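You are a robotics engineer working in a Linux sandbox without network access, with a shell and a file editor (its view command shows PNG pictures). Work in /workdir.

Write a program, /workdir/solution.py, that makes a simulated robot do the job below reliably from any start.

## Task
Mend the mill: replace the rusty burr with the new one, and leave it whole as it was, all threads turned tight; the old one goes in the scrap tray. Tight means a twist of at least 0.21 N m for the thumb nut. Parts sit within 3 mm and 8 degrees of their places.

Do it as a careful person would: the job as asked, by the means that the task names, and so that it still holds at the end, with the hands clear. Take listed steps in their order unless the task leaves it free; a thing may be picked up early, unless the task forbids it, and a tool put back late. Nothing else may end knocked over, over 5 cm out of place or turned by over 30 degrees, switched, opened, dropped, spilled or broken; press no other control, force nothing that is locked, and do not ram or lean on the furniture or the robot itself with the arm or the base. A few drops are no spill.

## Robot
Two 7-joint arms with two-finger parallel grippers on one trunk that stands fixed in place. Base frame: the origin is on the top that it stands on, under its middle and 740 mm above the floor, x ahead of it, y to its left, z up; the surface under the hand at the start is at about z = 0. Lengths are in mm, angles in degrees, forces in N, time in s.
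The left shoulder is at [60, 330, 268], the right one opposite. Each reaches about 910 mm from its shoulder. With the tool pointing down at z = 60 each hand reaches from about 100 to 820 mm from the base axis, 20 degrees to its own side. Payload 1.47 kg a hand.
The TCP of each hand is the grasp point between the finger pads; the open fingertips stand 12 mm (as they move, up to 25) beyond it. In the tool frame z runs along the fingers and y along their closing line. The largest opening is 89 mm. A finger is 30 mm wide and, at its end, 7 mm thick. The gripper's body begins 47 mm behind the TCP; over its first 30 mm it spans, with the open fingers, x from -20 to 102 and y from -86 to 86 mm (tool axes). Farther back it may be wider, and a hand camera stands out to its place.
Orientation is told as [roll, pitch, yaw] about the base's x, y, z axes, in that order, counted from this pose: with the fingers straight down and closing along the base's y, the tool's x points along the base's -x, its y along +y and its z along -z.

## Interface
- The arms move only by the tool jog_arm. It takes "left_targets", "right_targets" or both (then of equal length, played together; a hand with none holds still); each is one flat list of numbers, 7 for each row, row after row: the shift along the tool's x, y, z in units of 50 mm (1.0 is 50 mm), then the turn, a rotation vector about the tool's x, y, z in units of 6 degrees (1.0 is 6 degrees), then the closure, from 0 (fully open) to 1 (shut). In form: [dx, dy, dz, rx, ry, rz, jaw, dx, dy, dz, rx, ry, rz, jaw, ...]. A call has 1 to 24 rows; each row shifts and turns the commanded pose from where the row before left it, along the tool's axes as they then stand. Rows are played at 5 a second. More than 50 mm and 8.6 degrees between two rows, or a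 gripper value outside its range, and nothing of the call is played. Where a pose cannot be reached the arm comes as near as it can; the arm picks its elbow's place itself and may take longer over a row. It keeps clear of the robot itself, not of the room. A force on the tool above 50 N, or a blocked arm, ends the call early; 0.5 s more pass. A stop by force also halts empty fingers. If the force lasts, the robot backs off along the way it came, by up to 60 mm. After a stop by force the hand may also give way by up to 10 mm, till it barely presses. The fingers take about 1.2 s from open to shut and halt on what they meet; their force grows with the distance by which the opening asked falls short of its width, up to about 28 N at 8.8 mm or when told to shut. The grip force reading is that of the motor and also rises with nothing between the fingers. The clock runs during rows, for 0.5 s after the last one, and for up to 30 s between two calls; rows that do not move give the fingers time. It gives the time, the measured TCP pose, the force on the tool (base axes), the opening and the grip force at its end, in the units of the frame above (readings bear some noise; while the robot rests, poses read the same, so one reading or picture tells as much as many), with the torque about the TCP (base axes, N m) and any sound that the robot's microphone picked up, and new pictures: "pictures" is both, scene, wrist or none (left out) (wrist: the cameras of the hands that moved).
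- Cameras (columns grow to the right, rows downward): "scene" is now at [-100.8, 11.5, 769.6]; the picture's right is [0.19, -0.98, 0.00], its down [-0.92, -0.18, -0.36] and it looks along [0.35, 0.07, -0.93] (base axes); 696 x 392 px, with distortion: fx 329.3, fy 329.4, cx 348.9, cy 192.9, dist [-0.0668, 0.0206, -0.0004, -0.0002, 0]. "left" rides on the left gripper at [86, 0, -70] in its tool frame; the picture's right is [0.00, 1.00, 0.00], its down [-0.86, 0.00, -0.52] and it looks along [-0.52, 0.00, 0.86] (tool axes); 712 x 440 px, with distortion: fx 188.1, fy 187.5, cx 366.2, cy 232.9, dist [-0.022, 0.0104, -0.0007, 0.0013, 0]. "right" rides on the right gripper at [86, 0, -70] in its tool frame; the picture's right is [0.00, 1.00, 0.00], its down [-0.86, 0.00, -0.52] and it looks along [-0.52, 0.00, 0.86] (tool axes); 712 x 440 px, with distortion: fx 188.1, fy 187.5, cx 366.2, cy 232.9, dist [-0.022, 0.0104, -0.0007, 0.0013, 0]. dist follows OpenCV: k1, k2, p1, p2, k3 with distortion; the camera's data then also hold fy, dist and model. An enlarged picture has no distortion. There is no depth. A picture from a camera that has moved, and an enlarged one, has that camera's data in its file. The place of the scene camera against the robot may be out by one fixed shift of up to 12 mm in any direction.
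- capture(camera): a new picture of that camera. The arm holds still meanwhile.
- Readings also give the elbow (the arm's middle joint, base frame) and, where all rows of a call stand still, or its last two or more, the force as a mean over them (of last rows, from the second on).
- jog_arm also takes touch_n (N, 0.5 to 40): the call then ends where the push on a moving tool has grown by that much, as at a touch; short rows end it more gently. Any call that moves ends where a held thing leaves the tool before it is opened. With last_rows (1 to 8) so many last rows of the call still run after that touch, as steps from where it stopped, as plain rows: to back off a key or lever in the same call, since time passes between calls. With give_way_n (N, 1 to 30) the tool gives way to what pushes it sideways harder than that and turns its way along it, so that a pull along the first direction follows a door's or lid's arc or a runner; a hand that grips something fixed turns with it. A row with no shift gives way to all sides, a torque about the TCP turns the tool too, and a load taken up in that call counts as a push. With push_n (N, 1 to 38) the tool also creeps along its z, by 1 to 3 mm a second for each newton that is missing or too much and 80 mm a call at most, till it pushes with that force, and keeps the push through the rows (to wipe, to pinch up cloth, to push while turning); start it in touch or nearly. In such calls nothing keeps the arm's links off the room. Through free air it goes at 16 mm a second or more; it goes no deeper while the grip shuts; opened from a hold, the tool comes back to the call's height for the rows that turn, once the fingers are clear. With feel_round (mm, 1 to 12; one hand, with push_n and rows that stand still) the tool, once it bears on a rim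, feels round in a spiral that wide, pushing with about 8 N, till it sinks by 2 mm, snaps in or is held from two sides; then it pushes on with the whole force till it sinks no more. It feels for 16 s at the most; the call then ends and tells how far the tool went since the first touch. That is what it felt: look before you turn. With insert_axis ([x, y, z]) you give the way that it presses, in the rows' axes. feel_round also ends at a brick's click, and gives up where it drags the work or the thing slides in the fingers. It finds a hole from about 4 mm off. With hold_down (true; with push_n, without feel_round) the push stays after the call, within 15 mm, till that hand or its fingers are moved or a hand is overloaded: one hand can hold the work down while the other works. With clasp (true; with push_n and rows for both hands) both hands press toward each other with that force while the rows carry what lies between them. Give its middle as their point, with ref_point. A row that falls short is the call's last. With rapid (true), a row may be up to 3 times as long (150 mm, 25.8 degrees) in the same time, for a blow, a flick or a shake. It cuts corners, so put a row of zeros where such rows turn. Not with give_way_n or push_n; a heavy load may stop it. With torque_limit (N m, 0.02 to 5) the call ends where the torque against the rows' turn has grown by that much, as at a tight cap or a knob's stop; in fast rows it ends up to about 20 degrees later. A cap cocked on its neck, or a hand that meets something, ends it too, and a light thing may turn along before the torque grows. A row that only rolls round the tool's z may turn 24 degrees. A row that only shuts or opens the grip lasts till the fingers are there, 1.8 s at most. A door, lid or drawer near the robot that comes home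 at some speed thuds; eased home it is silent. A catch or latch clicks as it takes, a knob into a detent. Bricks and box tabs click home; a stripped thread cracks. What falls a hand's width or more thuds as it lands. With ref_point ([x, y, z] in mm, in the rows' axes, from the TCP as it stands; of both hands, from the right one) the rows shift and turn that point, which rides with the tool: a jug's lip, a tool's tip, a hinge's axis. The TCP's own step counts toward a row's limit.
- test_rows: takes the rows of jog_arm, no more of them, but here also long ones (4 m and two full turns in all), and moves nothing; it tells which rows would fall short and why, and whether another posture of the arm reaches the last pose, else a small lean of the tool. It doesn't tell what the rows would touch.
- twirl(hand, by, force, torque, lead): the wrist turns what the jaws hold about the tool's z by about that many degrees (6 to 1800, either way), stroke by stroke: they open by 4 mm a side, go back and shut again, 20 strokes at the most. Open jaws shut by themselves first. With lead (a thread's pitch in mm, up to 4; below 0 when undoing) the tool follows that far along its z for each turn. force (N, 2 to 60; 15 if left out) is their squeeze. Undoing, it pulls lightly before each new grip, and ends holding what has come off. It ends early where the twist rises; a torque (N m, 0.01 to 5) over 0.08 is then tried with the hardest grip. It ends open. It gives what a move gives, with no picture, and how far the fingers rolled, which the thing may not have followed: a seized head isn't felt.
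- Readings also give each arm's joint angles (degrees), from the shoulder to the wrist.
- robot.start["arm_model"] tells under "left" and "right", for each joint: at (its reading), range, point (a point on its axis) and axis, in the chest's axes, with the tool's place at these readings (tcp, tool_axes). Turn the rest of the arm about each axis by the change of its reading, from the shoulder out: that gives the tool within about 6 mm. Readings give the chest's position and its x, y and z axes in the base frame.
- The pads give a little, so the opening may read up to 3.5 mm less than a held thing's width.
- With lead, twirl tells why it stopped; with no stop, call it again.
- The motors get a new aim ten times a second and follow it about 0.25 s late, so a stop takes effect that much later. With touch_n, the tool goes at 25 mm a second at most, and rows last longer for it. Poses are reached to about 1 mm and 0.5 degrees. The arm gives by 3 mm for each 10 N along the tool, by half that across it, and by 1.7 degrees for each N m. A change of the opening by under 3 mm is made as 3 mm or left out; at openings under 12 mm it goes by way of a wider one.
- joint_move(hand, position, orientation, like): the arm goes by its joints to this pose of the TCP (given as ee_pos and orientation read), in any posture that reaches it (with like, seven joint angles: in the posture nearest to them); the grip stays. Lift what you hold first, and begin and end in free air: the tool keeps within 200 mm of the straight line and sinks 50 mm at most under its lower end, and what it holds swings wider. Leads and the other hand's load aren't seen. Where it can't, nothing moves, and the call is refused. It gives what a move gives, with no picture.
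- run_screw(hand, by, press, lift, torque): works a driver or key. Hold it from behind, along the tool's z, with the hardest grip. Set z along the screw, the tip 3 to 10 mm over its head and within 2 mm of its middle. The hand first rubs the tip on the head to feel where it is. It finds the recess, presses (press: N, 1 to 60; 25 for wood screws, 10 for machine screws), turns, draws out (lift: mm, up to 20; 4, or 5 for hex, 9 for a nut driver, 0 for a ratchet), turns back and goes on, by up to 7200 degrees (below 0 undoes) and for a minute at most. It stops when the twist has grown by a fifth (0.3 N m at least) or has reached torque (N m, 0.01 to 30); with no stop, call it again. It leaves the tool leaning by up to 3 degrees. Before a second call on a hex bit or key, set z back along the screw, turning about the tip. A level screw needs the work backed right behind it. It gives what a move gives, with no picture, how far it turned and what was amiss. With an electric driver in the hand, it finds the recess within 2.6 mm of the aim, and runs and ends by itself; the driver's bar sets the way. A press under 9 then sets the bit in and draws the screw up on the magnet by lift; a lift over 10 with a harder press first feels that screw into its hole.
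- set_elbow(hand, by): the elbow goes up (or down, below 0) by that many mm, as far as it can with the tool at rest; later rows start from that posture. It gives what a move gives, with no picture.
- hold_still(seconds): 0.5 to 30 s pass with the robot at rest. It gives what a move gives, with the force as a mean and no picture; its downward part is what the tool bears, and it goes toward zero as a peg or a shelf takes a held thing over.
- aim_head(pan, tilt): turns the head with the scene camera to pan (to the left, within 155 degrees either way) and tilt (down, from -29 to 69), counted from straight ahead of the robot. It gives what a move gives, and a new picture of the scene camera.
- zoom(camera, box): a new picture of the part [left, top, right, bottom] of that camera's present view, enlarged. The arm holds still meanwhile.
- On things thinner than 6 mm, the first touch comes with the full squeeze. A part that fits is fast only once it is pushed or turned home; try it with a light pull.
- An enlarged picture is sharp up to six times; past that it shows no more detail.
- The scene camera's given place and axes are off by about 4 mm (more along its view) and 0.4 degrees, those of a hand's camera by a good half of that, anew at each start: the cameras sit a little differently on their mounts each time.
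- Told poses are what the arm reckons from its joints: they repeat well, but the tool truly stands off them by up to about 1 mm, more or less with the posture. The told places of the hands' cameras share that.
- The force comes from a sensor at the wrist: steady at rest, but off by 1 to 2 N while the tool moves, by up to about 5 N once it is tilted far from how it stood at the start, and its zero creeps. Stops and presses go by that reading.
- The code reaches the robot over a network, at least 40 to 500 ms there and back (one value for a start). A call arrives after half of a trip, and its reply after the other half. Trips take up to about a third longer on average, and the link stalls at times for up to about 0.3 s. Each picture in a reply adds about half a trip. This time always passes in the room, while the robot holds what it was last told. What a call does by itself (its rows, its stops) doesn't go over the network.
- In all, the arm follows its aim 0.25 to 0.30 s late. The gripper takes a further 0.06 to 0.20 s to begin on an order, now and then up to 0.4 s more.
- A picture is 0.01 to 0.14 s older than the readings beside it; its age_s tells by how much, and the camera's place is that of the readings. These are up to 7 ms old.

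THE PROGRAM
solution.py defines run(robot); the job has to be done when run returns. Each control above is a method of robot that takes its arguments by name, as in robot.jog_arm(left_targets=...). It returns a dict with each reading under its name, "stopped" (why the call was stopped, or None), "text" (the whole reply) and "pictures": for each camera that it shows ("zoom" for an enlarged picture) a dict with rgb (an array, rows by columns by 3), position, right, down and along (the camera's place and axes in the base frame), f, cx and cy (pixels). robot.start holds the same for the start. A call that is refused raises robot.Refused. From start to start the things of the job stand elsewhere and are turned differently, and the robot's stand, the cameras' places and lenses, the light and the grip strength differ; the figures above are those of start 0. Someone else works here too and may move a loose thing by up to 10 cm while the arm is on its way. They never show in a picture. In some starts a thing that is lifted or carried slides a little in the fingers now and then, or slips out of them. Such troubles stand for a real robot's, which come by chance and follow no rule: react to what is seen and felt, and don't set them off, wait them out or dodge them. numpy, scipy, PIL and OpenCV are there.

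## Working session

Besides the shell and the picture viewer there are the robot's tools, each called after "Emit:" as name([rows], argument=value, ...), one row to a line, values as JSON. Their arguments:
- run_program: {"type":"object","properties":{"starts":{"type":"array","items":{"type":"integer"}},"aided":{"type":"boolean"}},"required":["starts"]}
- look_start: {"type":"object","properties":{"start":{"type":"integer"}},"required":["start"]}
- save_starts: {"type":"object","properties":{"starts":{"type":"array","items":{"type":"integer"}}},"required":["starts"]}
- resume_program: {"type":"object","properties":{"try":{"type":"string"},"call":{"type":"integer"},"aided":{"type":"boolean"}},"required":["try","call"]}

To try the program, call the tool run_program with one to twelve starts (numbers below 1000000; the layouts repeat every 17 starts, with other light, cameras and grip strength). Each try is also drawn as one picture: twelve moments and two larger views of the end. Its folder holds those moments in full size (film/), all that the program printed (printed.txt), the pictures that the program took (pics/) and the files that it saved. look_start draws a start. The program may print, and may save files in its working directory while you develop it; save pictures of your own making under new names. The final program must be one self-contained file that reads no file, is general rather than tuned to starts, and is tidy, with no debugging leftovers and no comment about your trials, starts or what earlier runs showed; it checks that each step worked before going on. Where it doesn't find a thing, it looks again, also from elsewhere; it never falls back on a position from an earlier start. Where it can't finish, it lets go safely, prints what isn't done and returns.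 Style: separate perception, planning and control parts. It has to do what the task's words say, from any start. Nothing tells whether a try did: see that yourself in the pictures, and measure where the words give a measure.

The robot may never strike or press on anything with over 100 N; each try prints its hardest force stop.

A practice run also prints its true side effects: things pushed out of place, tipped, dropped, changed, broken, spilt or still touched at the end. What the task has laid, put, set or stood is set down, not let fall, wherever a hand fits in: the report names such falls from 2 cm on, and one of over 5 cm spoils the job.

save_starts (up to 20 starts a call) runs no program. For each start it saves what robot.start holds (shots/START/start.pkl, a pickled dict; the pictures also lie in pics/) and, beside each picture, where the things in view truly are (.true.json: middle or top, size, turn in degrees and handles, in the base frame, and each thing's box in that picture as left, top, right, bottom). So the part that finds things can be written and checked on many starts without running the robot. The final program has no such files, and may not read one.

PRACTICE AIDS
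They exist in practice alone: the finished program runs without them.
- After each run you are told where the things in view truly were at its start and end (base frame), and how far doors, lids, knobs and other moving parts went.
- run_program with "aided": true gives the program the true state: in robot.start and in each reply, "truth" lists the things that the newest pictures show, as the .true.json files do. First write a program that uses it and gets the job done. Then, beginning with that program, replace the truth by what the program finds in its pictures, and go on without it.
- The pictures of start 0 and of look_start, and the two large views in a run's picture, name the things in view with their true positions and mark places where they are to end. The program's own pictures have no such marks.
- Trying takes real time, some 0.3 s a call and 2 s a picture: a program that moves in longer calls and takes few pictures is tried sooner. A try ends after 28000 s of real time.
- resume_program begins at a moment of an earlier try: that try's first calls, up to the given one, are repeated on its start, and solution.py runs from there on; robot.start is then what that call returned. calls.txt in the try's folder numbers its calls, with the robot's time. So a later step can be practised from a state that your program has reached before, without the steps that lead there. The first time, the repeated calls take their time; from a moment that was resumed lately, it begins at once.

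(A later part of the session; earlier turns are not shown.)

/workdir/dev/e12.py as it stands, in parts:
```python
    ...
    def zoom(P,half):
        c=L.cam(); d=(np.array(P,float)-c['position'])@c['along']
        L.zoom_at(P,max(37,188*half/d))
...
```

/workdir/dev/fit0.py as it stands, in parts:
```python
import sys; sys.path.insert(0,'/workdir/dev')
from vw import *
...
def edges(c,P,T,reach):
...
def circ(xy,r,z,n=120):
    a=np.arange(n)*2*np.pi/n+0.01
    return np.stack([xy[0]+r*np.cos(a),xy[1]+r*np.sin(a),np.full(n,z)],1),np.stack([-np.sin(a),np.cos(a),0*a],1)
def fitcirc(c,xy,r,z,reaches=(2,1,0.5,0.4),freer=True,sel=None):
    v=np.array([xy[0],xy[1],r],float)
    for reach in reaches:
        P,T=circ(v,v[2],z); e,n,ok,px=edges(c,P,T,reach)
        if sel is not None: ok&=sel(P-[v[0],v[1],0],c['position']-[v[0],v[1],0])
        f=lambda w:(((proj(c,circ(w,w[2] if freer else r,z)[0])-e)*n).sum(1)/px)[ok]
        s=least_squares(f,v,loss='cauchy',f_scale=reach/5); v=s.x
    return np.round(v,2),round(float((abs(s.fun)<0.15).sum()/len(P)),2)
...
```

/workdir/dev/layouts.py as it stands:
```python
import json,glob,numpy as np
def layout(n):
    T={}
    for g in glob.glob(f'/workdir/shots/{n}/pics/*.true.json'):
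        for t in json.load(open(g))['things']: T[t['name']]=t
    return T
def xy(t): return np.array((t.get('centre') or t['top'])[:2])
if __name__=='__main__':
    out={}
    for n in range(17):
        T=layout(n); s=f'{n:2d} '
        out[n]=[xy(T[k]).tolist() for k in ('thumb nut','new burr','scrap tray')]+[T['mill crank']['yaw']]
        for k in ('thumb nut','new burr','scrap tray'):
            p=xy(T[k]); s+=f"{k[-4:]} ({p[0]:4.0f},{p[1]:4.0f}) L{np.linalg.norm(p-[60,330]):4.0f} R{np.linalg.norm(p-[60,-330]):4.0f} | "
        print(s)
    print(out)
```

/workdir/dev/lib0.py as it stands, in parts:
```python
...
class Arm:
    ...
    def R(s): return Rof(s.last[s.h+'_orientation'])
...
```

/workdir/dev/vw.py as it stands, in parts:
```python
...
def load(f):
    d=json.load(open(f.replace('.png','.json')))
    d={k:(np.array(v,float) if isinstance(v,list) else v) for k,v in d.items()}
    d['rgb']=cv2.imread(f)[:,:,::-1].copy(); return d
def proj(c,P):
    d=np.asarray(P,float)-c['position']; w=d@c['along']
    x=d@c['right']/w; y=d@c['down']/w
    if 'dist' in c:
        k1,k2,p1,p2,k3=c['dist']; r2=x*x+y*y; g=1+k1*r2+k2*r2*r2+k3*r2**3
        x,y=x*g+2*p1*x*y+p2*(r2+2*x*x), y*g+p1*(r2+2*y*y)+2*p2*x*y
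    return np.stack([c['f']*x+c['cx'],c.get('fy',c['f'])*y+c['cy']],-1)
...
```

View /tmp/a.png

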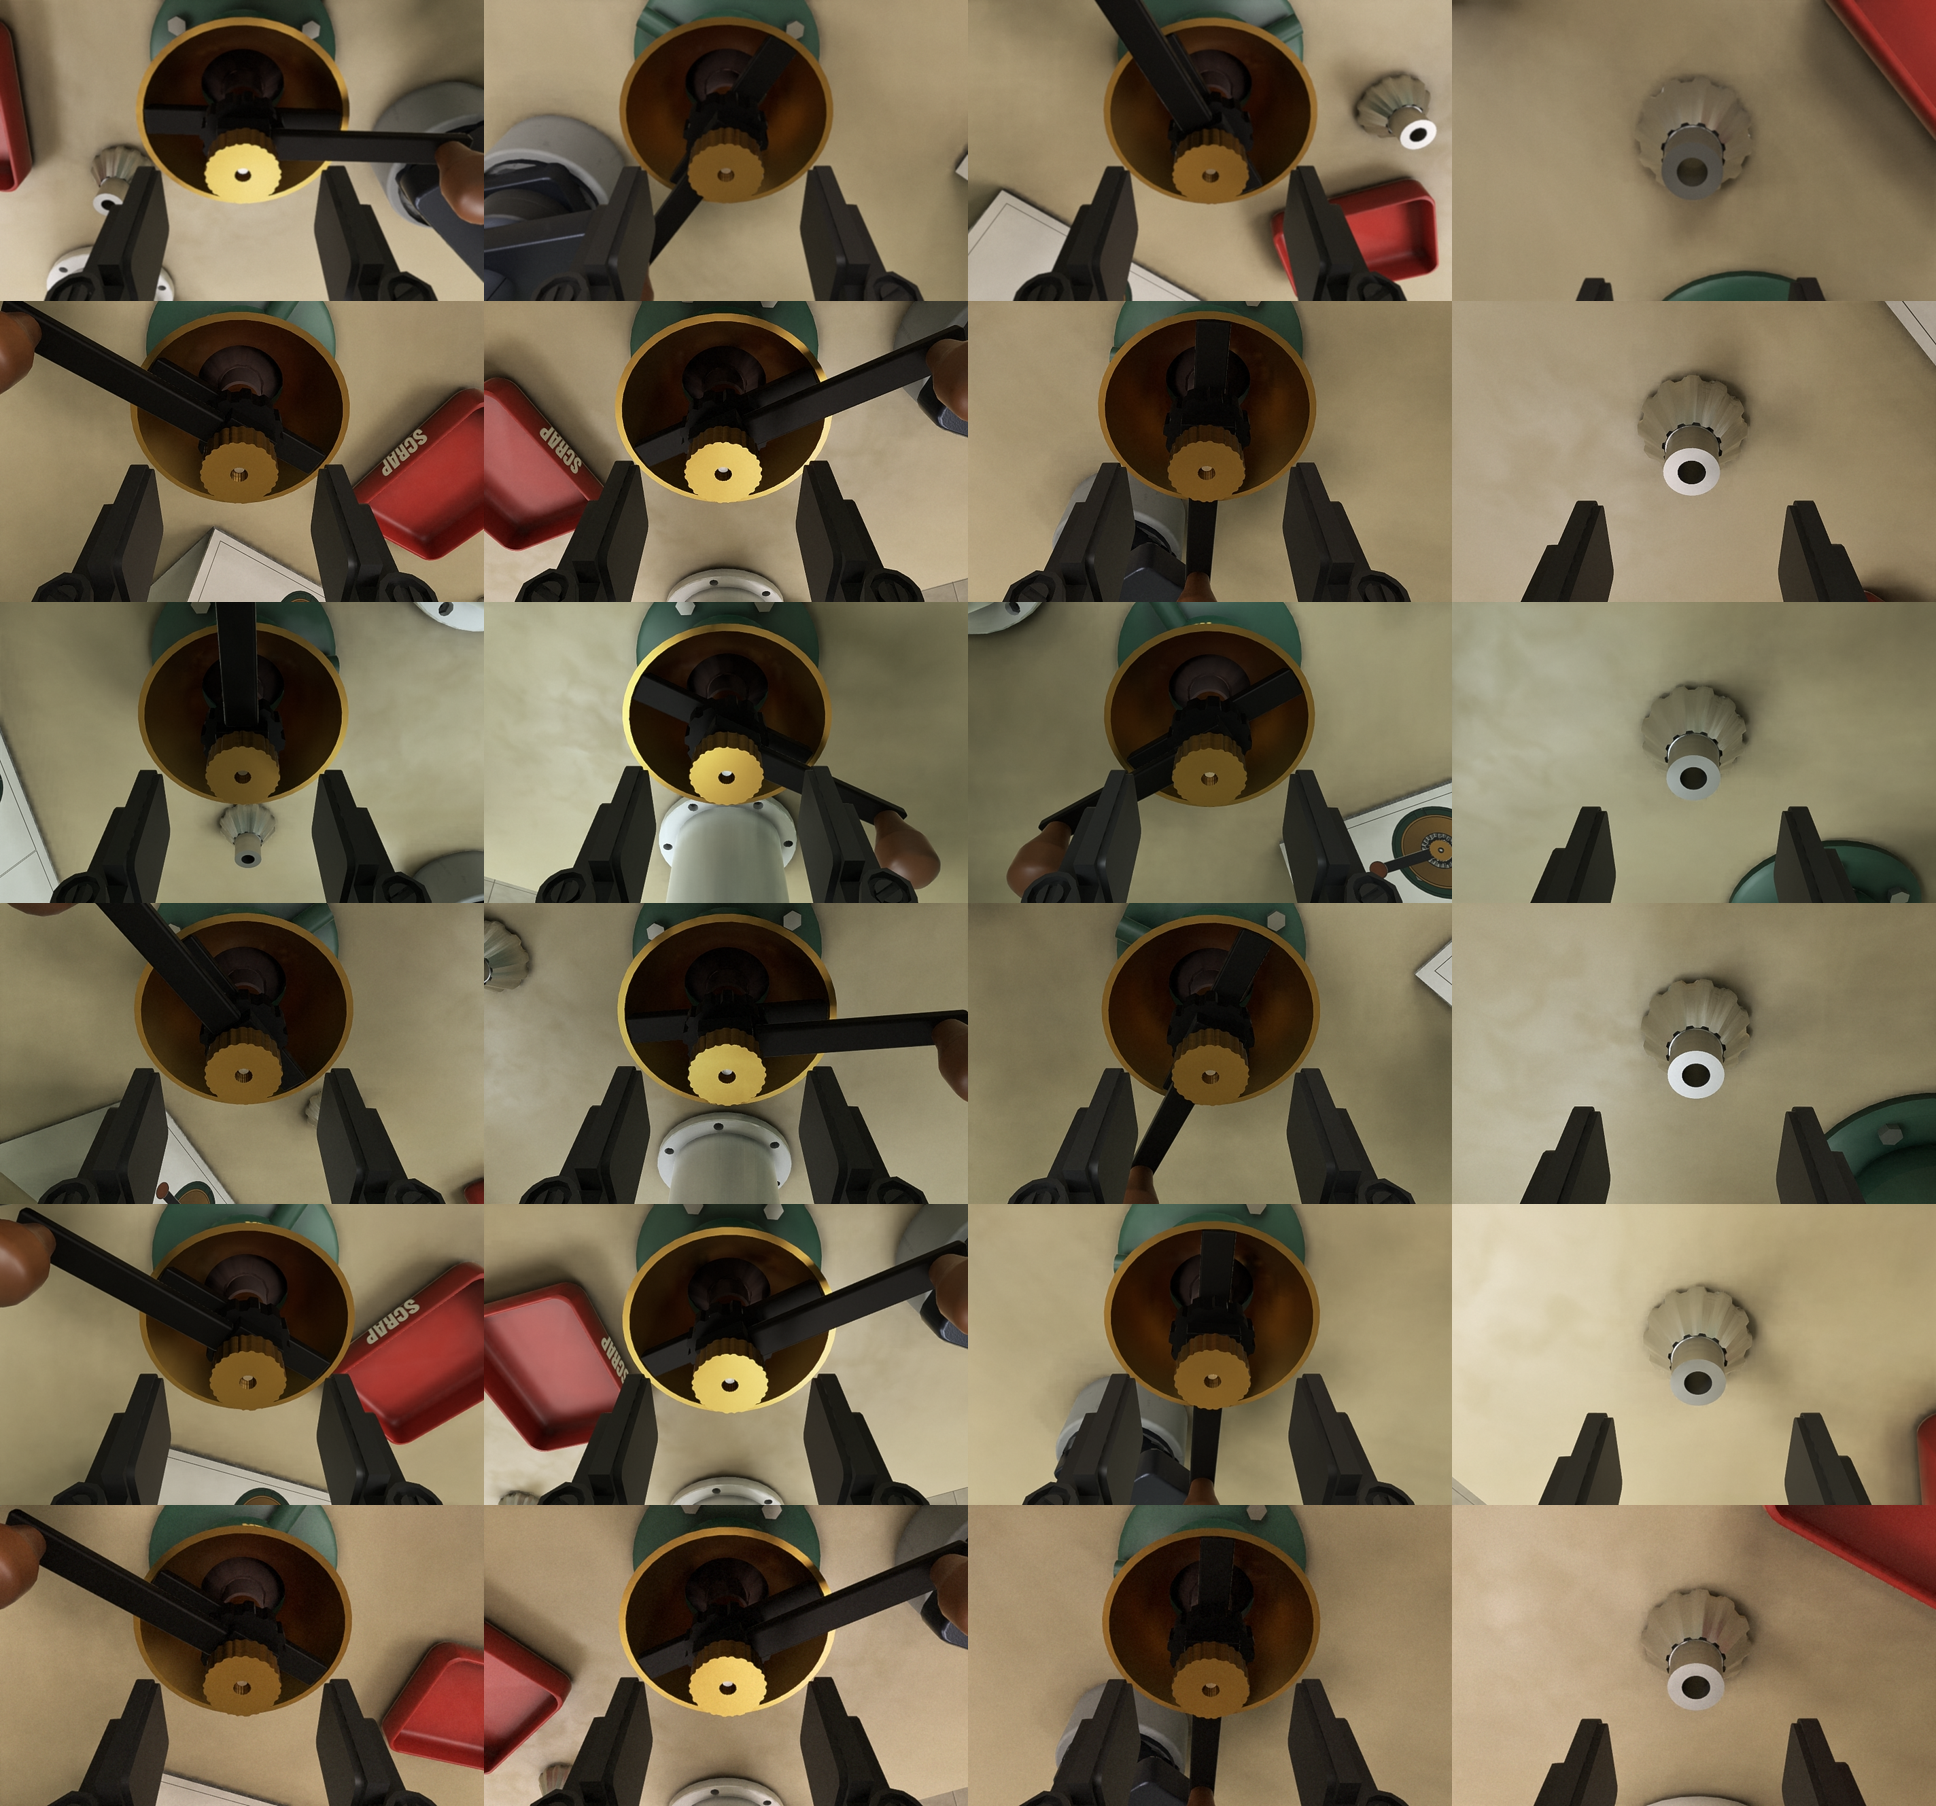

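View /tmp/b.png

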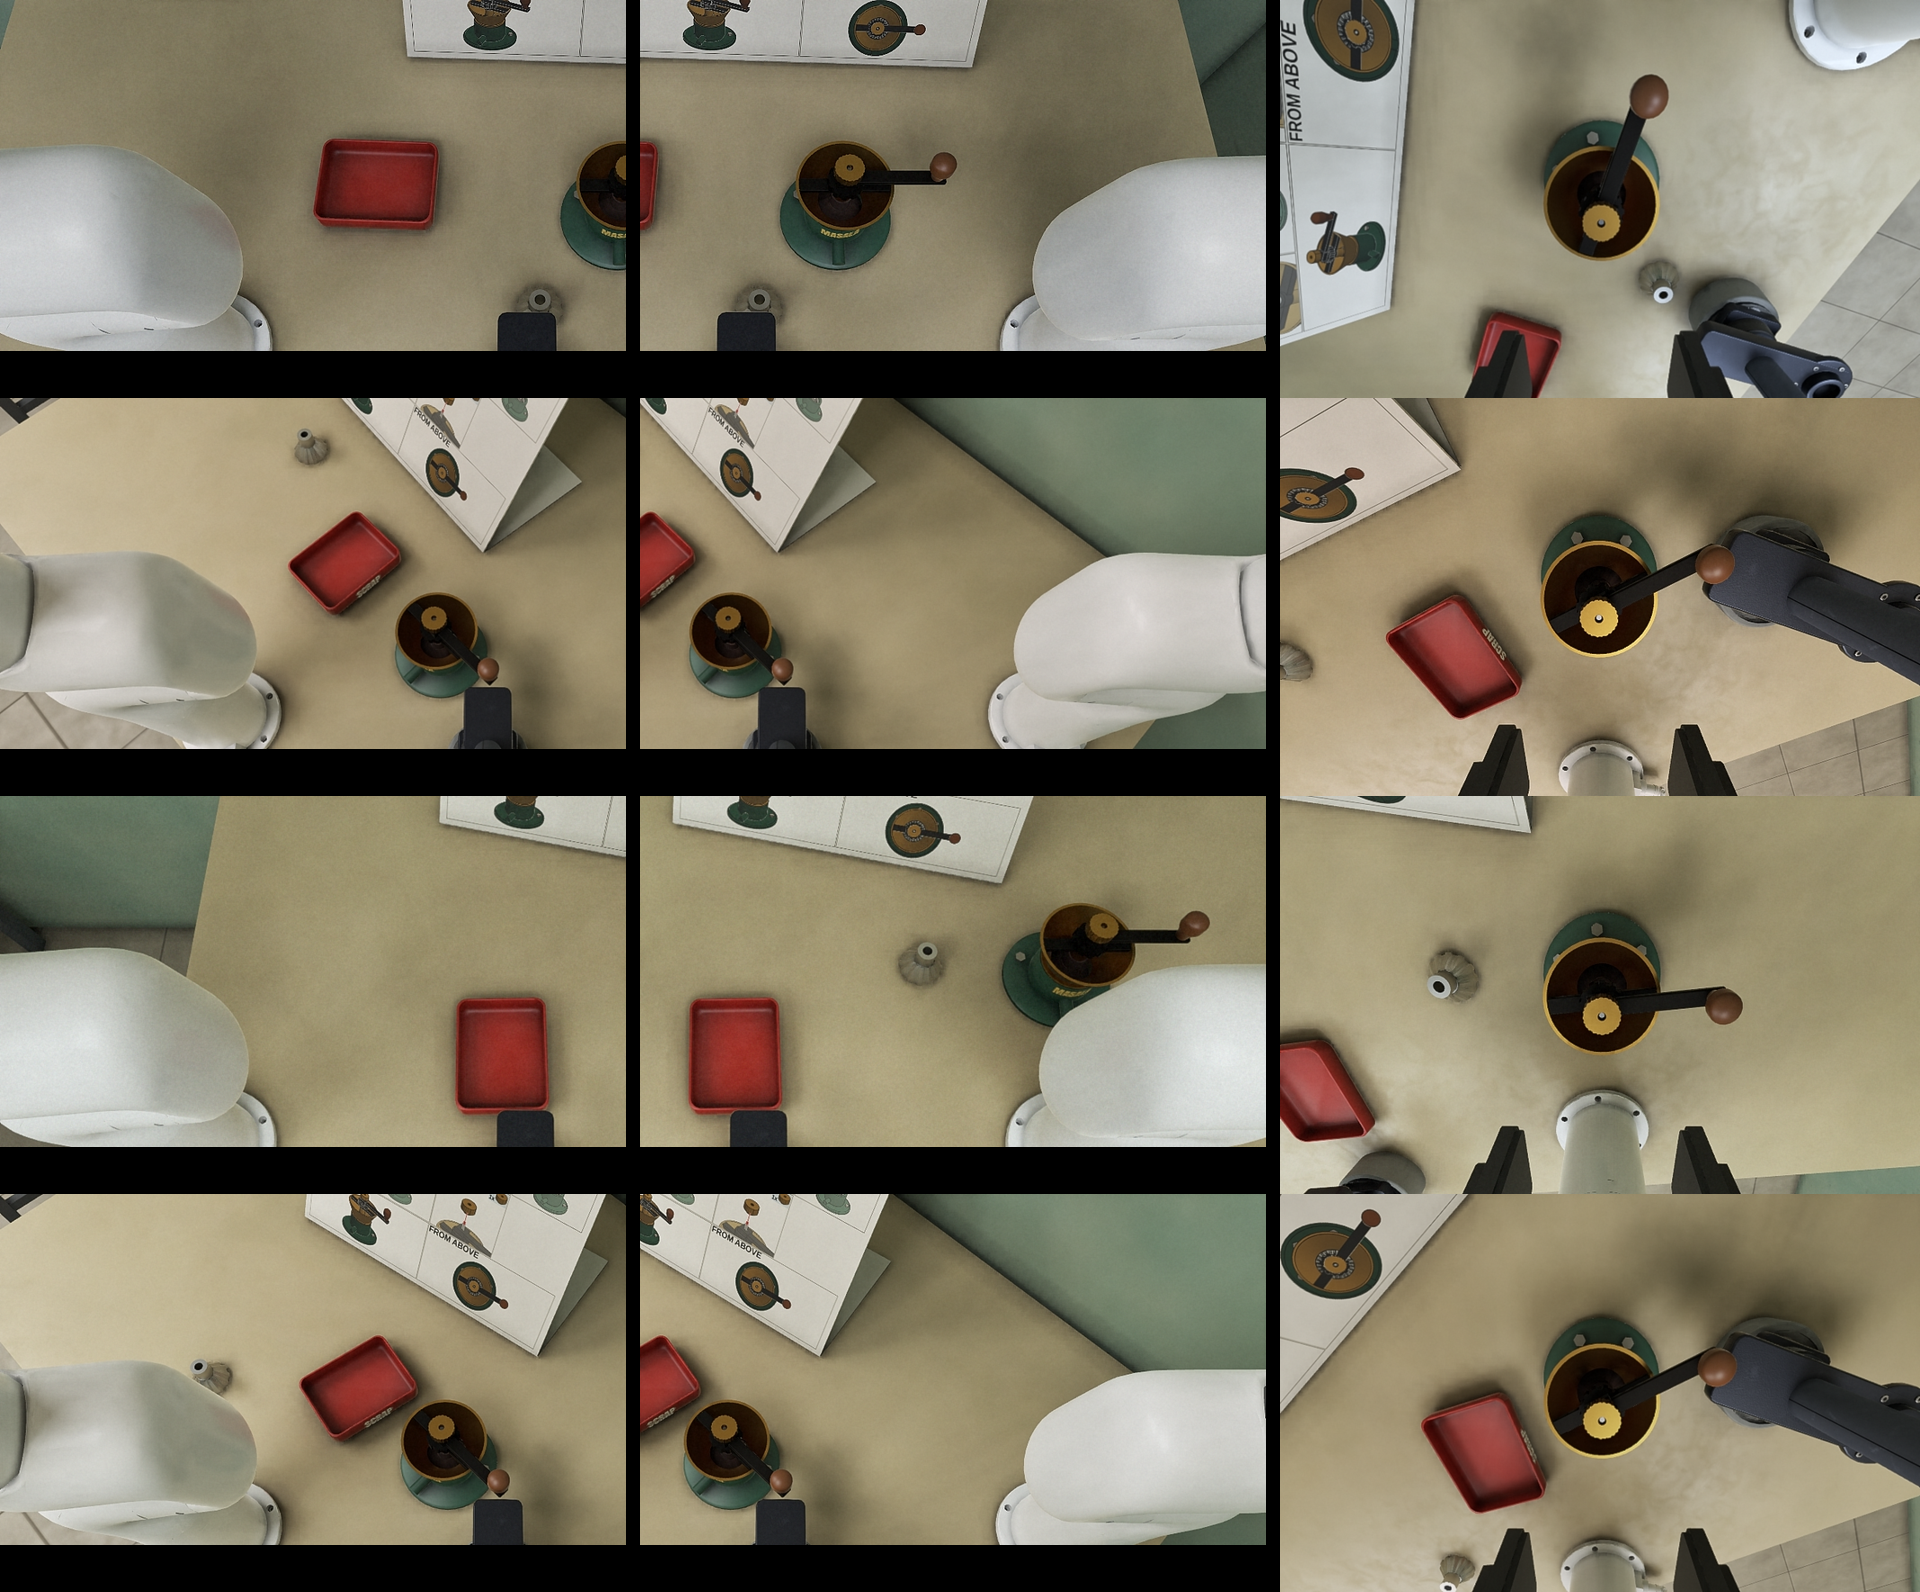

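```bash
cd /workdir && cat > dev/bundle.py <<'E'
import sys; sys.path.insert(0,'/workdir/dev')
from fit0 import *
from layouts import layout,xy
from scipy.spatial.transform import Rotation as Rot
np.set_printoptions(precision=2,suppress=True,linewidth=160)
CM=np.array([[0,1,0],[-.8554,0,-.518],[-.518,0,.8554]])
def cam(c,v):
    A=np.array([c['right'],c['down'],c['along']]); R=A.T@CM   # tool axes
    A2=(R@Rot.from_rotvec(np.radians(v[3:6])).as_matrix()@CM.T).T
    return dict(c,position=c['position']+R@v[:3],right=A2[0],down=A2[1],along=A2[2],f=c['f']*(1+v[6]/100))
for n in (0,1,3,5,10,11,13):
    M=xy(layout(n)['thumb nut'])
    V=[load(f) for f in sorted(glob.glob(f'/workdir/runs/020_start{n}/pics/*zoom.png'))[2:-2]]
    # cam6,f, mill xy, rimz, ro, ri, nut r, hole r
    v=np.r_[np.zeros(7),M,87,49.9,46.9,14.2,3.2]
    def C(v): return [(v[10],v[9]),(v[11],v[9]),(v[12],126),(v[13],126)]
    for reach in (4,3,2,1.2,.8,.5,.5):
        E=[]
        for c in V:
            cc=cam(c,v)
            for j,(r,z) in enumerate(C(v)):
                if reach>2 and j in(0,3): E.append(None); continue
                E.append(edges(cc,*circ(v[7:9],r,z,120 if j<3 else 40),reach))
        def f(w,pv=False):
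            out=[];k=0
            for c in V:
                cc=cam(c,w)
                for j,(r,z) in enumerate(C(w)):
                    if E[k] is not None:
                        e,nn,ok,px=E[k]; out.append((((proj(cc,circ(w[7:9],r,z,120 if j<3 else 40)[0])-e)*nn).sum(1)/px)[ok])
                    k+=1
            s=1 if reach>1.5 else 0.001
            return np.concatenate(out+[w[:3]*0.01,w[3:6]*(0.1+10*s),w[6:7]*(0.1+10*s),(w[9:]-[87,49.9,46.9,14.2,3.2])*10*s])
        s=least_squares(f,v,loss='cauchy',f_scale=reach/4); v=s.x
    print(n,'cam',v[:3],v[3:6],'f%',v[6:7],'mill err',v[7:9]-M,'dims',v[9:],'inl',np.mean(abs(s.fun)<.15).round(2))
E
python3 dev/bundle.py
```

```text
0 cam [ 1.25  0.57 -2.19] [-0.02  0.01 -0.12] f% [-0.11] mill err [-0.45  0.06] dims [88.02 49.99 46.85 14.46  3.21] inl 0.71
1 cam [ 1.03  0.23 -1.53] [-0.09  0.03  0.03] f% [-0.03] mill err [-0.54  0.01] dims [88.09 49.85 46.68 14.48  3.18] inl 0.69
3 cam [-1.38  1.12 -0.12] [-0.07 -0.08 -0.04] f% [0.01] mill err [-0.43 -0.14] dims [87.92 50.04 46.93 14.43  3.25] inl 0.76
5 cam [ 0.2  18.69 -4.36] [-0.03  0.39 12.08] f% [0.19] mill err [-1.18 -0.3 ] dims [87.81 49.97 46.83 14.39  3.21] inl 0.67
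10 cam [-1.86 -8.48  0.35] [-0.05 -0.06 -5.53] f% [0.8] mill err [0.26 0.61] dims [87.86 49.78 46.68 14.31  3.22] inl 0.64
11 cam [ 1.3  -1.21 -1.27] [-0.09  0.32  0.13] f% [0.35] mill err [-0.64  1.22] dims [87.8  49.95 46.8  14.42  3.2 ] inl 0.75
13 cam [2.25 0.31 0.8 ] [ 0.05  0.13 -0.03] f% [0.38] mill err [-0.41  0.23] dims [87.99 50.07 46.92 14.49  3.23] inl 0.7
```

```bash
cd /workdir && cat > src/a_head.py <<'E'
"""Mends the hand mill: takes it apart, scraps the rusty burr, fits the new one and rebuilds the mill.

Lengths are in mm, angles in degrees, forces in N and torques in N m. The file has five parts: the
drawing of the mill, perception, planning, control, and the job that uses them.
"""
from dataclasses import dataclass, field

import cv2
import numpy as np
from scipy import ndimage
from scipy.optimize import least_squares
from scipy.spatial.transform import Rotation

HANDS = ("left", "right")
FINGERS_DOWN = np.diag([-1.0, 1.0, -1.0])


class Setback(Exception):
    """A step did not work out; it may be tried again after a fresh look."""


def wrap(angle, period=360.0):
    return (angle + period / 2) % period - period / 2


def unit(angle):
    return np.array([np.cos(np.radians(angle)), np.sin(np.radians(angle))])


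def bearing(vector):
    return float(np.degrees(np.arctan2(vector[1], vector[0])))


def distance(a, b):
    return float(np.linalg.norm(np.asarray(a)[:2] - np.asarray(b)[:2]))


def at_height(place, z):
    return np.array([place[0], place[1], z], float)


def turned(yaw, pitch=0.0, roll=0.0):
    return Rotation.from_euler("xyz", [roll, pitch, yaw], degrees=True).as_matrix()


def tool_axes(yaw):
    return turned(yaw) @ FINGERS_DOWN


E
cat > src/b_drawing.py <<'E'
# ----------------------------------------------------------------------------------------------------
# The drawing of the mill. Each part has its origin at its foot, on the spindle's axis, with x along
# the crank. An outline has one row per edge point: place, tangent, and the outward normal of the wall
# that has to face the camera for the point to show (zeros where it shows from all round).
# ----------------------------------------------------------------------------------------------------

def arc(radius, z, start=0.0, end=360.0, foot=False):
    count = int(np.clip(np.radians(end - start) * radius / 0.8, 2, 100))
    out = unit(start + (np.arange(count) + 0.5) * (end - start) / count).T
    flat = np.zeros((count, 1))
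    return np.hstack([radius * out, flat + z, -out[:, 1:], out[:, :1], flat, out * foot, flat])


def edge(a, b, z, wall=(0.0, 0.0)):
    a, b = np.array(a, float), np.array(b, float)
    length = np.linalg.norm(b - a)
    count = int(np.clip(length / 0.9, 2, 36))
    shares = (np.arange(count) + 0.5) / count
    return np.array([[*(a + s * (b - a)), z, *((b - a) / length), 0, *wall, 0] for s in shares])


def square(half, z):
    corners = [half * np.sqrt(2) * unit(45 + 90 * k) for k in range(5)]
    return np.vstack([edge(a, b, z) for a, b in zip(corners, corners[1:])])


def bar(start, end, half, z):
    return np.vstack([edge((start, y), (end, y), z) for y in (-half, half)])


def teeth(z, foot=False):
    rows = []
    for a in range(0, 360, 30):
        rows += [arc(19.0, z, a - 14, a - 1, foot), arc(17.2, z, a + 3.5, a + 11.5, foot)]
        if not foot:
            rows += [edge(19.0 * unit(a), 17.2 * unit(a + 3), z), edge(17.2 * unit(a + 12), 19.0 * unit(a + 15), z)]
    return np.vstack(rows)


def raised(outline, z):
    return outline + np.array([0, 0, z, 0, 0, 0, 0, 0, 0])


@dataclass(frozen=True, eq=False)
class Kind:
    name: str
    colour: str         # of the top face
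    seat: float         # height of the foot in the whole mill
    top: float          # height of the top face at the bore
    width: float        # between the fingers
    tips: float         # height of the fingertips in the grip
    period: float       # turn after which the part looks the same; 0 for a round one
    discs: tuple        # (x, radius, height) of upright discs that cover it
    face: tuple         # (x, y, z) of a point on its top face, whose colour tells it from others
    outline: np.ndarray


BORE = 5.5
BURR_OUTLINE = np.vstack([arc(11.0, 40), arc(BORE, 40)])
HOPPER_RIM = np.vstack([arc(49.95, 44), arc(46.85, 44)])
CRANK_ARM = bar(13, 76, 6.5, 6)

NUT = Kind("thumb nut", "brass", 110, 16, 28.4, 5, 0, ((0, 14.5, 16),), (9, 0, 16),
           np.vstack([arc(14.35, 16), arc(3.2, 16), arc(14.35, 0, foot=True)]))
CRANK = Kind("crank", "black", 101, 9, 22, 2, 360, ((0, 16, 9), (26, 10, 9), (44, 10, 9), (62, 10, 9), (88, 14, 41)),
             (8, 0, 9), np.vstack([square(11, 9), square(3.9, 9), CRANK_ARM]))
COLLAR = Kind("notched collar", "black", 91, 10, 38, 2, 30, ((0, 19, 10),), (11, 0, 10),
              np.vstack([arc(BORE, 10), teeth(10), teeth(0, foot=True)]))
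HOPPER = Kind("hopper", "brass", 44, 47, 22, 38, 180, ((0, 50, 47),), (48.4, 0, 44),
              np.vstack([HOPPER_RIM, arc(BORE, 47), bar(14, 44, 6.8, 44), bar(-44, -14, 6.8, 44)]))
BUSH = Kind("bush", "brass", 66, 15, 18.8, 2, 0, ((0, 9.4, 15),), (7.5, 0, 15),
            np.vstack([arc(9.4, 15), arc(BORE, 15), arc(9.4, 0, foot=True)]))
OLD_BURR = Kind("rusty burr", "rust", 26, 40, 22, 29, 0, ((0, 25.5, 40),), (8.2, 0, 40), BURR_OUTLINE)
NEW_BURR = Kind("new burr", "steel", 26, 40, 22, 29, 0, ((0, 25.5, 40),), (8.2, 0, 40), BURR_OUTLINE)

MILL_OUTLINE = np.vstack([raised(HOPPER_RIM, HOPPER.seat), raised(arc(14.35, 16), NUT.seat)])
MILL_RADIUS = 62        # foot and spout
STUD_TOP = 123
THREAD_PITCH = 1.0
THREAD_TURNS = 6
TRAY_FLOOR, TRAY_HEIGHT = 4, 26


E
cat > src/c_perception.py <<'E'
# ----------------------------------------------------------------------------------------------------
# Perception
# ----------------------------------------------------------------------------------------------------

class Grid:
    """Square cells in a level plane; the first index runs along x."""

    def __init__(self, low, high, step):
        self.low, self.step = np.asarray(low, float), step
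        self.shape = tuple(int(n) + 1 for n in (np.asarray(high) - self.low) / step)

    def place(self, cell):
        return self.low + self.step * np.asarray(cell, float)

    def points(self, z):
        places = self.place(np.moveaxis(np.indices(self.shape), 0, -1))
        return np.dstack([places, np.full(self.shape, z)])

    def lookup(self, values, places):
        cells = np.rint((np.asarray(places)[..., :2] - self.low) / self.step).astype(int)
        cells = np.clip(cells, 0, np.array(self.shape) - 1)
        return values[cells[..., 0], cells[..., 1]]


class Camera:
    def __init__(self, picture):
        self.eye = np.array(picture["position"], float)
        self.axes = np.array([picture[key] for key in ("right", "down", "along")], float)
        self.focal = np.array([picture["f"], picture.get("fy") or picture["f"]], float)
        self.centre = np.array([picture["cx"], picture["cy"]], float)
        self.dist = picture.get("dist")
        self.size = np.array(np.shape(picture["rgb"])[1::-1])

    def project(self, points):
        local = (np.asarray(points, float) - self.eye) @ self.axes.T
        flat = np.clip(local[..., :2] / np.maximum(local[..., 2:], 1e-3), -4, 4)
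        if self.dist is not None:
            k1, k2, p1, p2, k3 = self.dist
            x, y = flat[..., 0], flat[..., 1]
            r2 = x * x + y * y
            gain = 1 + r2 * (k1 + r2 * (k2 + r2 * k3))
            flat = np.stack([x * gain + 2 * p1 * x * y + p2 * (r2 + 2 * x * x),
                             y * gain + 2 * p2 * x * y + p1 * (r2 + 2 * y * y)], -1)
        return flat * self.focal + self.centre

    def shows(self, pixels, border=4):
        return np.all((pixels > border) & (pixels < self.size - 1 - border), axis=-1)

    def pixels_per_mm(self, point):
        return float(self.focal[0] / max((np.asarray(point) - self.eye) @ self.axes[2], 1.0))

    def box_round(self, point, radius):
        """The part of the picture, in its own proportions, that shows a ball round a point."""
        half = self.size * np.clip(radius * self.pixels_per_mm(point) / self.size[1], 1 / 12, 0.5)
        middle = np.clip(self.project(point), half, self.size - half)
        return [int(round(v)) for v in (*(middle - half), *(middle + half))]


class View(Camera):
    """A picture with the camera that took it."""

    def __init__(self, picture, shift=0.0):
        super().__init__(picture)
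        self.eye = self.eye + shift
        self.rgb = np.asarray(picture["rgb"], np.float32)[..., :3]

    def sample(self, image, pixels):
        pixels = np.asarray(pixels, np.float32)
        return cv2.remap(image, pixels, None, cv2.INTER_LINEAR, borderMode=cv2.BORDER_REPLICATE)

    def colours(self, points):
        """Brightness, warmth (red over blue) and redness (red over green) at these points, as logarithms."""
        pixels = self.project(points)
        rgb = self.sample(cv2.GaussianBlur(self.rgb, (0, 0), 1.0), pixels if pixels.ndim == 3 else pixels[None])
        r, g, b = np.moveaxis(np.log(rgb + 4), -1, 0)
        return np.stack([g, r - b, r - g], -1).reshape(np.shape(points)), self.shows(pixels)

    def table_colour(self):
        """The commonest colour of the work area, which is that of the bare table under this light."""
        colours, shown = self.colours(Grid((90, -450), (420, 450), 6).points(0))
        if shown.sum() < 50:
            colours, shown = self.colours(Grid(self.eye[:2] - 300, self.eye[:2] + 300, 6).points(0))
        colours = colours[shown]
        beige = (colours[:, 0] > np.log(60)) & (colours[:, 1] > 0.12) & (colours[:, 1] < 0.8) & (colours[:, 2] > -0.08)
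        return np.median(colours[beige] if beige.any() else colours, axis=0)


def colour_matches(name, colour):
    """Tells whether a colour, counted from that of the table, is the one named."""
    light, warmth, redness = np.moveaxis(colour, -1, 0)
    return {"table": (light > -0.75) & (np.abs(warmth - 0.03) < 0.15) & (np.abs(redness - 0.25 * warmth) < 0.045),
            "brass": (light > -1.3) & (warmth > 0.1) & (redness < 0.45),
            "black": (light < -0.6) & (warmth < 0.25) & (redness < 0.2),
            "steel": (light > -0.9) & (warmth < -0.08) & (redness < 0.06),
            "rust": (light < -0.2) & (redness > 0.1),
            "green": redness < -0.25,
            "red": (redness > 0.55) & (warmth - redness < 0.05) & (light > -2.2)}[name]


@dataclass
class Sighting:
    foot: np.ndarray
    yaw: float
    pitch: float = 0.0
    support: float = 0.0    # share of the outline that lies on edges in the picture

    def place(self, outline):
        """The outline's points, tangents and wall normals in the base frame."""
        axes = turned(self.yaw, self.pitch)
        return outline[:, :3] @ axes.T + self.foot, outline[:, 3:6] @ axes.T, outline[:, 6:] @ axes.T


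def facing(view, points, walls):
    return np.sum((view.eye - points) * walls, axis=1) >= 0


def edge_directions(view, image, grid, z):
    """The edges in a level plane, as the cosine and sine of twice their normal's angle, faded where weak."""
    pixels = view.project(grid.points(z))
    plane = view.sample(image, pixels)
    dx, dy = (cv2.Sobel(plane, cv2.CV_32F, *order, scale=1 / 8) for order in ((0, 1), (1, 0)))
    weight = view.shows(pixels) / ((dx * dx + dy * dy).sum(-1) + 0.002)
    return [(part.sum(-1) * weight).astype(np.float32) for part in (dx * dx - dy * dy, 2 * dx * dy)]


def likely_places(view, outline, centre, span, yaws, step, count):
    """The places within a span of a point, at its height, where an outline matches the picture best."""
    radius = int(np.linalg.norm(outline[:, :2], axis=1).max() / step) + 2
    grid = Grid(centre[:2] - span - radius * step, centre[:2] + span + radius * step, step)
    image = cv2.GaussianBlur(np.log(view.rgb + 15), (0, 0), max(0.6, 0.6 * step * view.pixels_per_mm(centre)))
    planes = {z: edge_directions(view, image, grid, centre[2] + z) for z in np.unique(outline[:, 2])}
    best, best_yaw = np.full(grid.shape, -1.0), np.zeros(grid.shape)
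    for yaw in yaws:
        points, tangents, walls = Sighting(np.zeros(3), yaw).place(outline)
        shown = facing(view, points + centre, walls)
        cells = np.rint(points[:, :2] / step).astype(int) + radius
        twice_normal = (tangents[:, 1] ** 2 - tangents[:, 0] ** 2, -2 * tangents[:, 0] * tangents[:, 1])
        score = np.zeros(grid.shape, np.float32)
        for z, plane in planes.items():
            used = shown & (outline[:, 2] == z)
            for directions, wanted in zip(plane, twice_normal):
                kernel = np.zeros((2 * radius + 1,) * 2, np.float32)
                np.add.at(kernel, tuple(cells[used].T), wanted[used] / shown.sum())
                score += cv2.filter2D(directions, -1, kernel, borderType=cv2.BORDER_CONSTANT)
        best_yaw[score > best] = yaw
        best = np.maximum(best, score)
    best, best_yaw = (values[radius:-radius, radius:-radius] for values in (best, best_yaw))
    peaks = np.argwhere((best == ndimage.maximum_filter(best, 7)) & (best > 0.2))
    peaks = sorted(map(tuple, peaks), key=lambda cell: -best[cell])[:count]
    return [Sighting(at_height(grid.place(np.add(cell, radius)), centre[2]), best_yaw[cell]) for cell in peaks]


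def nearest_edges(view, points, tangents, reach):
    """Looks across an outline for the strongest edge within reach (in pixels) of each of its points."""
    pixels = view.project(points)
    along = view.project(points + 0.1 * tangents) - pixels
    along /= np.linalg.norm(along, axis=1, keepdims=True) + 1e-9
    across = along[:, ::-1] * [-1, 1]
    steps = np.arange(-reach - 2, reach + 2.1, 0.5)
    line = pixels[:, None] + steps[:, None] * across[:, None]
    profile = np.mean([view.sample(view.rgb, line + k * along[:, None]) for k in (-1.5, -0.5, 0.5, 1.5)], axis=0)
    slope = 2 * np.linalg.norm(ndimage.gaussian_filter1d(profile, 1.8, axis=1, order=1), axis=2)
    contrast = slope / (profile.mean(2) + 25)
    pick = 4 + np.argmax((contrast * np.exp(-0.5 * (steps / reach) ** 2))[:, 4:-4], axis=1)
    rows = np.arange(len(points))
    pick += np.argmax([slope[rows, pick + k] for k in range(-3, 4)], axis=0) - 3
    before, peak, after = (slope[rows, pick + k] for k in (-1, 0, 1))
    offset = steps[pick] + 0.25 * (before - after) / np.minimum(before - 2 * peak + after, -1e-6)
    found = (peak >= before) & (peak >= after) & (contrast[rows, pick] > 0.035) & view.shows(pixels)
    return pixels + np.where(found, offset, 0)[:, None] * across, across, found


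def fit_outline(view, outline, guess, free="xy", reach=2.0):
    """Moves an outline onto the edges in a picture. Free are those named of x, y, z, turn (t) and pitch (p)."""
    scale = view.pixels_per_mm(guess.foot + outline[:, :3].mean(0))
    state = np.array([*guess.foot, guess.yaw, guess.pitch], float)
    chosen = [i for i, name in enumerate("xyztp") if name in free]

    def sighting(values):
        full = state.copy()
        full[chosen] = values
        return Sighting(full[:3], *full[3:])

    result = guess
    for window in (reach, reach, reach / 2, 0.6, 0.6):
        points, tangents, walls = result.place(outline)
        shown = facing(view, points, walls)
        edges, across, found = nearest_edges(view, points, tangents, max(window * scale, 2.0))
        found &= shown
        if found.sum() < 12:
            return Sighting(guess.foot, guess.yaw, guess.pitch)

        def misses(values):
            return np.sum((view.project(sighting(values).place(outline)[0]) - edges) * across, axis=1)[found]

        fit = least_squares(misses, state[chosen], loss="cauchy", f_scale=max(window * scale / 4, 0.4))
        state[chosen] = fit.x
        result = sighting(fit.x)
    result.support = float(np.sum(np.abs(fit.fun) < max(0.3 * scale, 0.6)) / shown.sum())
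    return result


def has_colour(view, kind, sighting):
    """Checks the top face all round the bore."""
    radius, _, z = kind.face
    colours, shown = view.colours(sighting.place(arc(radius, z))[0])
    return np.mean(colour_matches(kind.colour, colours - view.table_colour()) & shown) > 0.45


def find_part(view, kind, centre, span, yaw=None):
    """Finds a part that stands upright within a span of a point, at that point's height."""
    step = 1.2 if kind in (CRANK, HOPPER) else 0.7
    if not kind.period:
        yaws = [0.0]
    elif yaw is None or kind is COLLAR:
        yaws = np.arange(0, kind.period, 8 if kind is HOPPER else 5)
    else:
        yaws = yaw + np.arange(-6, 7, 3)
    guesses = likely_places(view, kind.outline, centre, span, yaws, step, count=6)
    fits = [fit_outline(view, kind.outline, guess, "xyt" if kind.period else "xy") for guess in guesses]
    fits = [fit for fit in fits if fit.support > 0.55 and has_colour(view, kind, fit)]
    return max(fits, key=lambda fit: fit.support, default=None)


E
cat > dev/t1.py <<'E'
import sys,time; sys.path.insert(0,'/workdir/dev')
exec(''.join(open(f'/workdir/src/{n}.py').read() for n in ('a_head','b_drawing','c_perception')))
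from vw import load,glob
from layouts import layout,xy
np.set_printoptions(precision=2,suppress=True,linewidth=160)
def show(view,kind,c,span,yaw=None):
    t=time.time()
    step = 1.2 if kind in (CRANK, HOPPER) else 0.7
    yaws=[0.] if not kind.period else np.arange(0,kind.period,5)
    G=likely_places(view,kind.outline,np.array(c,float),span,yaws,step,6)
    out=[]
    for g in G:
        f=fit_outline(view,kind.outline,g,'xyt' if kind.period else 'xy')
        col=np.median(view.colours(f.place(arc(kind.face[0],kind.face[2]))[0])[0]-view.table_colour(),0)
        out.append((f.support,f"{f.foot[:2]-c[:2]} y{f.yaw:.1f} s{f.support:.2f} c{col} {int(has_colour(view,kind,f))}"))
    out.sort(reverse=True)
    print(f'{kind.name:14s} {view.pixels_per_mm(c):.1f}px/mm {time.time()-t:.1f}s',' | '.join(o[1] for o in out[:2]))
if __name__=='__main__':
    F=[View(load(f)) for f in sorted(glob.glob('/workdir/runs/019_start0/pics/*zoom.png'))]
    for k,(kind,c) in enumerate(((NUT,[330,0,0]),(COLLAR,[259,40,0]),(BUSH,[200,40,0]),(NEW_BURR,[105,-14,0]),(CRANK,[330,-98,0]),(HOPPER,[151,-221,0]))):
        for j in (0,1): show(F[2*k+j],kind,c,40)
    for n in (0,1,3,5,10,11,13):
        B=list(xy(layout(n)['new burr']))+[0]
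        Z=sorted(glob.glob(f'/workdir/runs/020_start{n}/pics/*zoom.png'))
        print('start',n)
        for f in Z[:3]+Z[-2:]:
            v=View(load(f))
            if v.shows(v.project(np.array(B)+[0,0,40])): show(v,NEW_BURR,B,200)
E
python3 dev/t1.py
```

```text
thumb nut      5.9px/mm 0.1s [-1.51 -0.66] y0.0 s0.55 c[-0.57  0.85  0.22] 1 | [ 2.83 -0.48] y0.0 s0.12 c[-0.59  0.85  0.22] 1
thumb nut      4.8px/mm 0.1s [-1.26 -1.88] y0.0 s0.66 c[-0.47  0.77  0.2 ] 1 | [ 9.96 -3.19] y0.0 s0.10 c[-0.57  0.19  0.06] 0
notched collar 5.9px/mm 0.1s [-1.1  -0.57] y1.2 s0.77 c[-1.85 -0.19 -0.05] 1
notched collar 4.8px/mm 0.1s [-0.65 -1.56] y1.4 s0.83 c[-1.74 -0.22 -0.05] 1
bush           5.9px/mm 0.1s [-1.21 -0.69] y0.0 s0.97 c[-0.59  0.84  0.23] 1 | [-1.01  5.91] y0.0 s0.21 c[-0.73  0.68  0.22] 1
bush           4.8px/mm 0.1s [-0.9 -1.6] y0.0 s0.89 c[-0.38  0.78  0.21] 1 | [ 3.24 -2.  ] y0.0 s0.24 c[-0.65  0.28  0.1 ] 1
new burr       5.0px/mm 0.1s [-1.22  0.79] y0.0 s1.00 c[ 0.24 -0.23 -0.07] 1 | [21.43 10.3 ] y0.0 s0.29 c[-0.4   0.03  0.  ] 0
new burr       4.6px/mm 0.1s [-1.59 -0.28] y0.0 s0.97 c[-0.11 -0.25 -0.08] 1 | [12.16 -8.47] y0.0 s0.22 c[-0.36  0.01  0.  ] 0
crank          3.5px/mm 0.8s [-0.43 -0.66] y269.6 s0.80 c[-1.8  -0.22 -0.04] 1 | [ -0.65 -15.4 ] y269.6 s0.49 c[-1.78 -0.18 -0.03] 1
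crank          3.4px/mm 0.8s [ 0.39 -1.4 ] y269.4 s0.68 c[-1.78 -0.21 -0.05] 1 | [ -1.17 -24.05] y270.9 s0.35 c[-1.72 -0.18 -0.03] 1
hopper         3.0px/mm 0.4s [-1.05 -0.43] y90.1 s0.46 c[-0.19  0.68  0.19] 1 | [-14.57   5.5 ] y90.1 s0.21 c[-0.33 -0.07 -0.  ] 0
hopper         2.8px/mm 0.3s [-0.88 -0.4 ] y90.0 s0.65 c[-0.29  0.75  0.21] 1 | [-14.45  -0.07] y90.1 s0.22 c[-0.11 -0.01  0.01] 1
start 0
new burr       1.0px/mm 0.2s [16.08 -1.85] y0.0 s1.00 c[-0.23 -0.17 -0.05] 1 | [10.47 -0.35] y0.0 s0.39 c[-0.67 -0.12 -0.04] 1
new burr       1.0px/mm 0.2s [16.07 -1.82] y0.0 s1.00 c[-0.21 -0.17 -0.05] 1 | [129.27 -55.58] y0.0 s0.38 c[-2.01  0.83  0.43] 0
new burr       0.9px/mm 0.2s [1.08 1.18] y0.0 s0.84 c[ 0.27 -0.3  -0.08] 1 | [ 99.5  -27.04] y0.0 s0.32 c[-1.74  0.11  0.07] 0
new burr       1.4px/mm 0.2s [0.39 1.34] y0.0 s1.00 c[-0.13 -0.28 -0.09] 1 | [ 1.21 -5.3 ] y0.0 s0.35 c[-0.79 -0.09 -0.03] 1
new burr       3.1px/mm 0.2s [0.39 0.4 ] y0.0 s0.99 c[ 0.06 -0.31 -0.09] 1 | [ -3.43 -27.75] y0.0 s0.29 c[-0.25 -0.04 -0.01] 0
start 1
new burr       0.8px/mm 0.2s [-5.2   3.49] y0.0 s1.00 c[-0.21 -0.2  -0.06] 1 | [ -10.45 -131.38] y0.0 s0.40 c[-1.99  0.09  0.2 ] 0
new burr       1.3px/mm 0.2s [-1.76 -1.73] y0.0 s0.85 c[-0.12 -0.24 -0.07] 1 | [  -1.64 -134.48] y0.0 s0.39 c[-1.99  0.05  0.13] 0
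new burr       1.5px/mm 0.2s [-1.3  -1.13] y0.0 s0.84 c[-0.24 -0.21 -0.07] 1 | [   1.25 -157.94] y0.0 s0.29 c[-2.09  0.34  0.31] 0
new burr       3.4px/mm 0.2s [-1.5  -0.68] y0.0 s0.79 c[-0.38 -0.25 -0.07] 1 | [-0.24  4.77] y0.0 s0.39 c[-0.46 -0.09 -0.02] 1
start 3
new burr       0.7px/mm 0.2s [18.44  1.13] y0.0 s0.95 c[-0.03 -0.18 -0.06] 1 | [ 3.67 -5.83] y0.0 s0.61 c[-0.37 -0.03 -0.  ] 0
new burr       1.4px/mm 0.2s [1.44 0.89] y0.0 s1.00 c[ 0.19 -0.29 -0.08] 1 | [-172.07 -129.76] y0.0 s0.37 c[-1.5   1.01  1.07] 0
new burr       3.1px/mm 0.2s [1.44 0.35] y0.0 s1.00 c[ 0.25 -0.26 -0.07] 1 | [ 29.3  -11.48] y0.0 s0.29 c[-0.45  0.08  0.02] 0
start 5
new burr       0.9px/mm 0.2s [-2.   14.55] y0.0 s1.00 c[-0.12 -0.19 -0.06] 1 | [-139.85  130.6 ] y0.0 s0.39 c[-1.39 -0.43 -0.11] 0
new burr       0.9px/mm 0.2s [-1.95 14.48] y0.0 s1.00 c[-0.09 -0.19 -0.06] 1 | [  7.74 -94.37] y0.0 s0.40 c[-0.98 -0.44 -0.4 ] 0
new burr       1.2px/mm 0.2s [-4.63 -4.01] y0.0 s1.00 c[ 0.19 -0.32 -0.09] 1 | [ 18.29 -17.23] y0.0 s0.33 c[-0.44 -0.01 -0.  ] 0
new burr       1.4px/mm 0.2s [-3.13 -2.54] y0.0 s1.00 c[ 0.16 -0.31 -0.09] 1 | [0.61 2.58] y0.0 s0.38 c[-0.74 -0.1  -0.04] 1
new burr       3.1px/mm 0.2s [-2.06 -1.37] y0.0 s0.69 c[-0.02 -0.26 -0.07] 1 | [16.25  8.94] y0.0 s0.26 c[-0.45  0.04  0.01] 0
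start 10
new burr       0.9px/mm 0.2s [ 12.89 -11.13] y0.0 s1.00 c[-0.11 -0.17 -0.06] 1 | [178.5  -12.03] y0.0 s0.53 c[-0.59  0.33  0.14] 0
new burr       1.0px/mm 0.2s [2.62 0.39] y0.0 s1.00 c[ 0.14 -0.29 -0.08] 1 | [ -30.96 -111.89] y0.0 s0.43 c[-1.77 -0.07  0.01] 0
new burr       1.4px/mm 0.2s [2.51 1.19] y0.0 s1.00 c[ 0.33 -0.31 -0.08] 1 | [  -4.4  -168.63] y0.0 s0.35 c[-2.65  0.27  0.22] 0
new burr       3.1px/mm 0.2s [1.7 0.6] y0.0 s1.00 c[ 0.37 -0.3  -0.07] 1 | [ 19.46 -87.97] y0.0 s0.29 c[-1.28 -0.49 -0.5 ] 0
start 11
new burr       0.8px/mm 0.2s [ 1.08 -2.2 ] y0.0 s0.99 c[ 0.05 -0.27 -0.07] 1 | [ -4.67 -33.41] y0.0 s0.40 c[-0.36  0.02  0.02] 0
new burr       0.7px/mm 0.2s [-2.8   4.35] y0.0 s0.47 c[ 0.4  -0.3  -0.07] 1 | [-185.16 -129.  ] y0.0 s0.47 c[-0.51 -0.15 -0.06] 1
new burr       1.4px/mm 0.2s [-2.5  -0.76] y0.0 s1.00 c[ 0.11 -0.3  -0.08] 1 | [3.79 0.8 ] y0.0 s0.33 c[-0.68 -0.08 -0.02] 1
new burr       3.1px/mm 0.2s [-2.27 -0.8 ] y0.0 s0.98 c[-0.07 -0.24 -0.07] 1 | [27.29  5.58] y0.0 s0.26 c[-0.18  0.01 -0.01] 0
start 13
new burr       0.9px/mm 0.2s [0.58 1.18] y0.0 s0.96 c[-0.   -0.28 -0.08] 1 | [129.21 -74.72] y0.0 s0.41 c[-1.68  1.15  1.2 ] 0
new burr       0.8px/mm 0.2s [-1.09  5.24] y0.0 s0.82 c[ 0.45 -0.31 -0.08] 1 | [ 60.79 -47.61] y0.0 s0.29 c[-2.38  1.28  1.26] 0
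new burr       1.4px/mm 0.2s [-3.62  0.87] y0.0 s1.00 c[ 0.24 -0.31 -0.09] 1 | [ 2.13 -0.46] y0.0 s0.38 c[-0.63 -0.06 -0.01] 1
new burr       3.1px/mm 0.2s [-3.95  0.92] y0.0 s0.99 c[ 0.21 -0.3  -0.09] 1 | [ 22.22 -12.77] y0.0 s0.36 c[-0.51  0.07  0.04] 0
```

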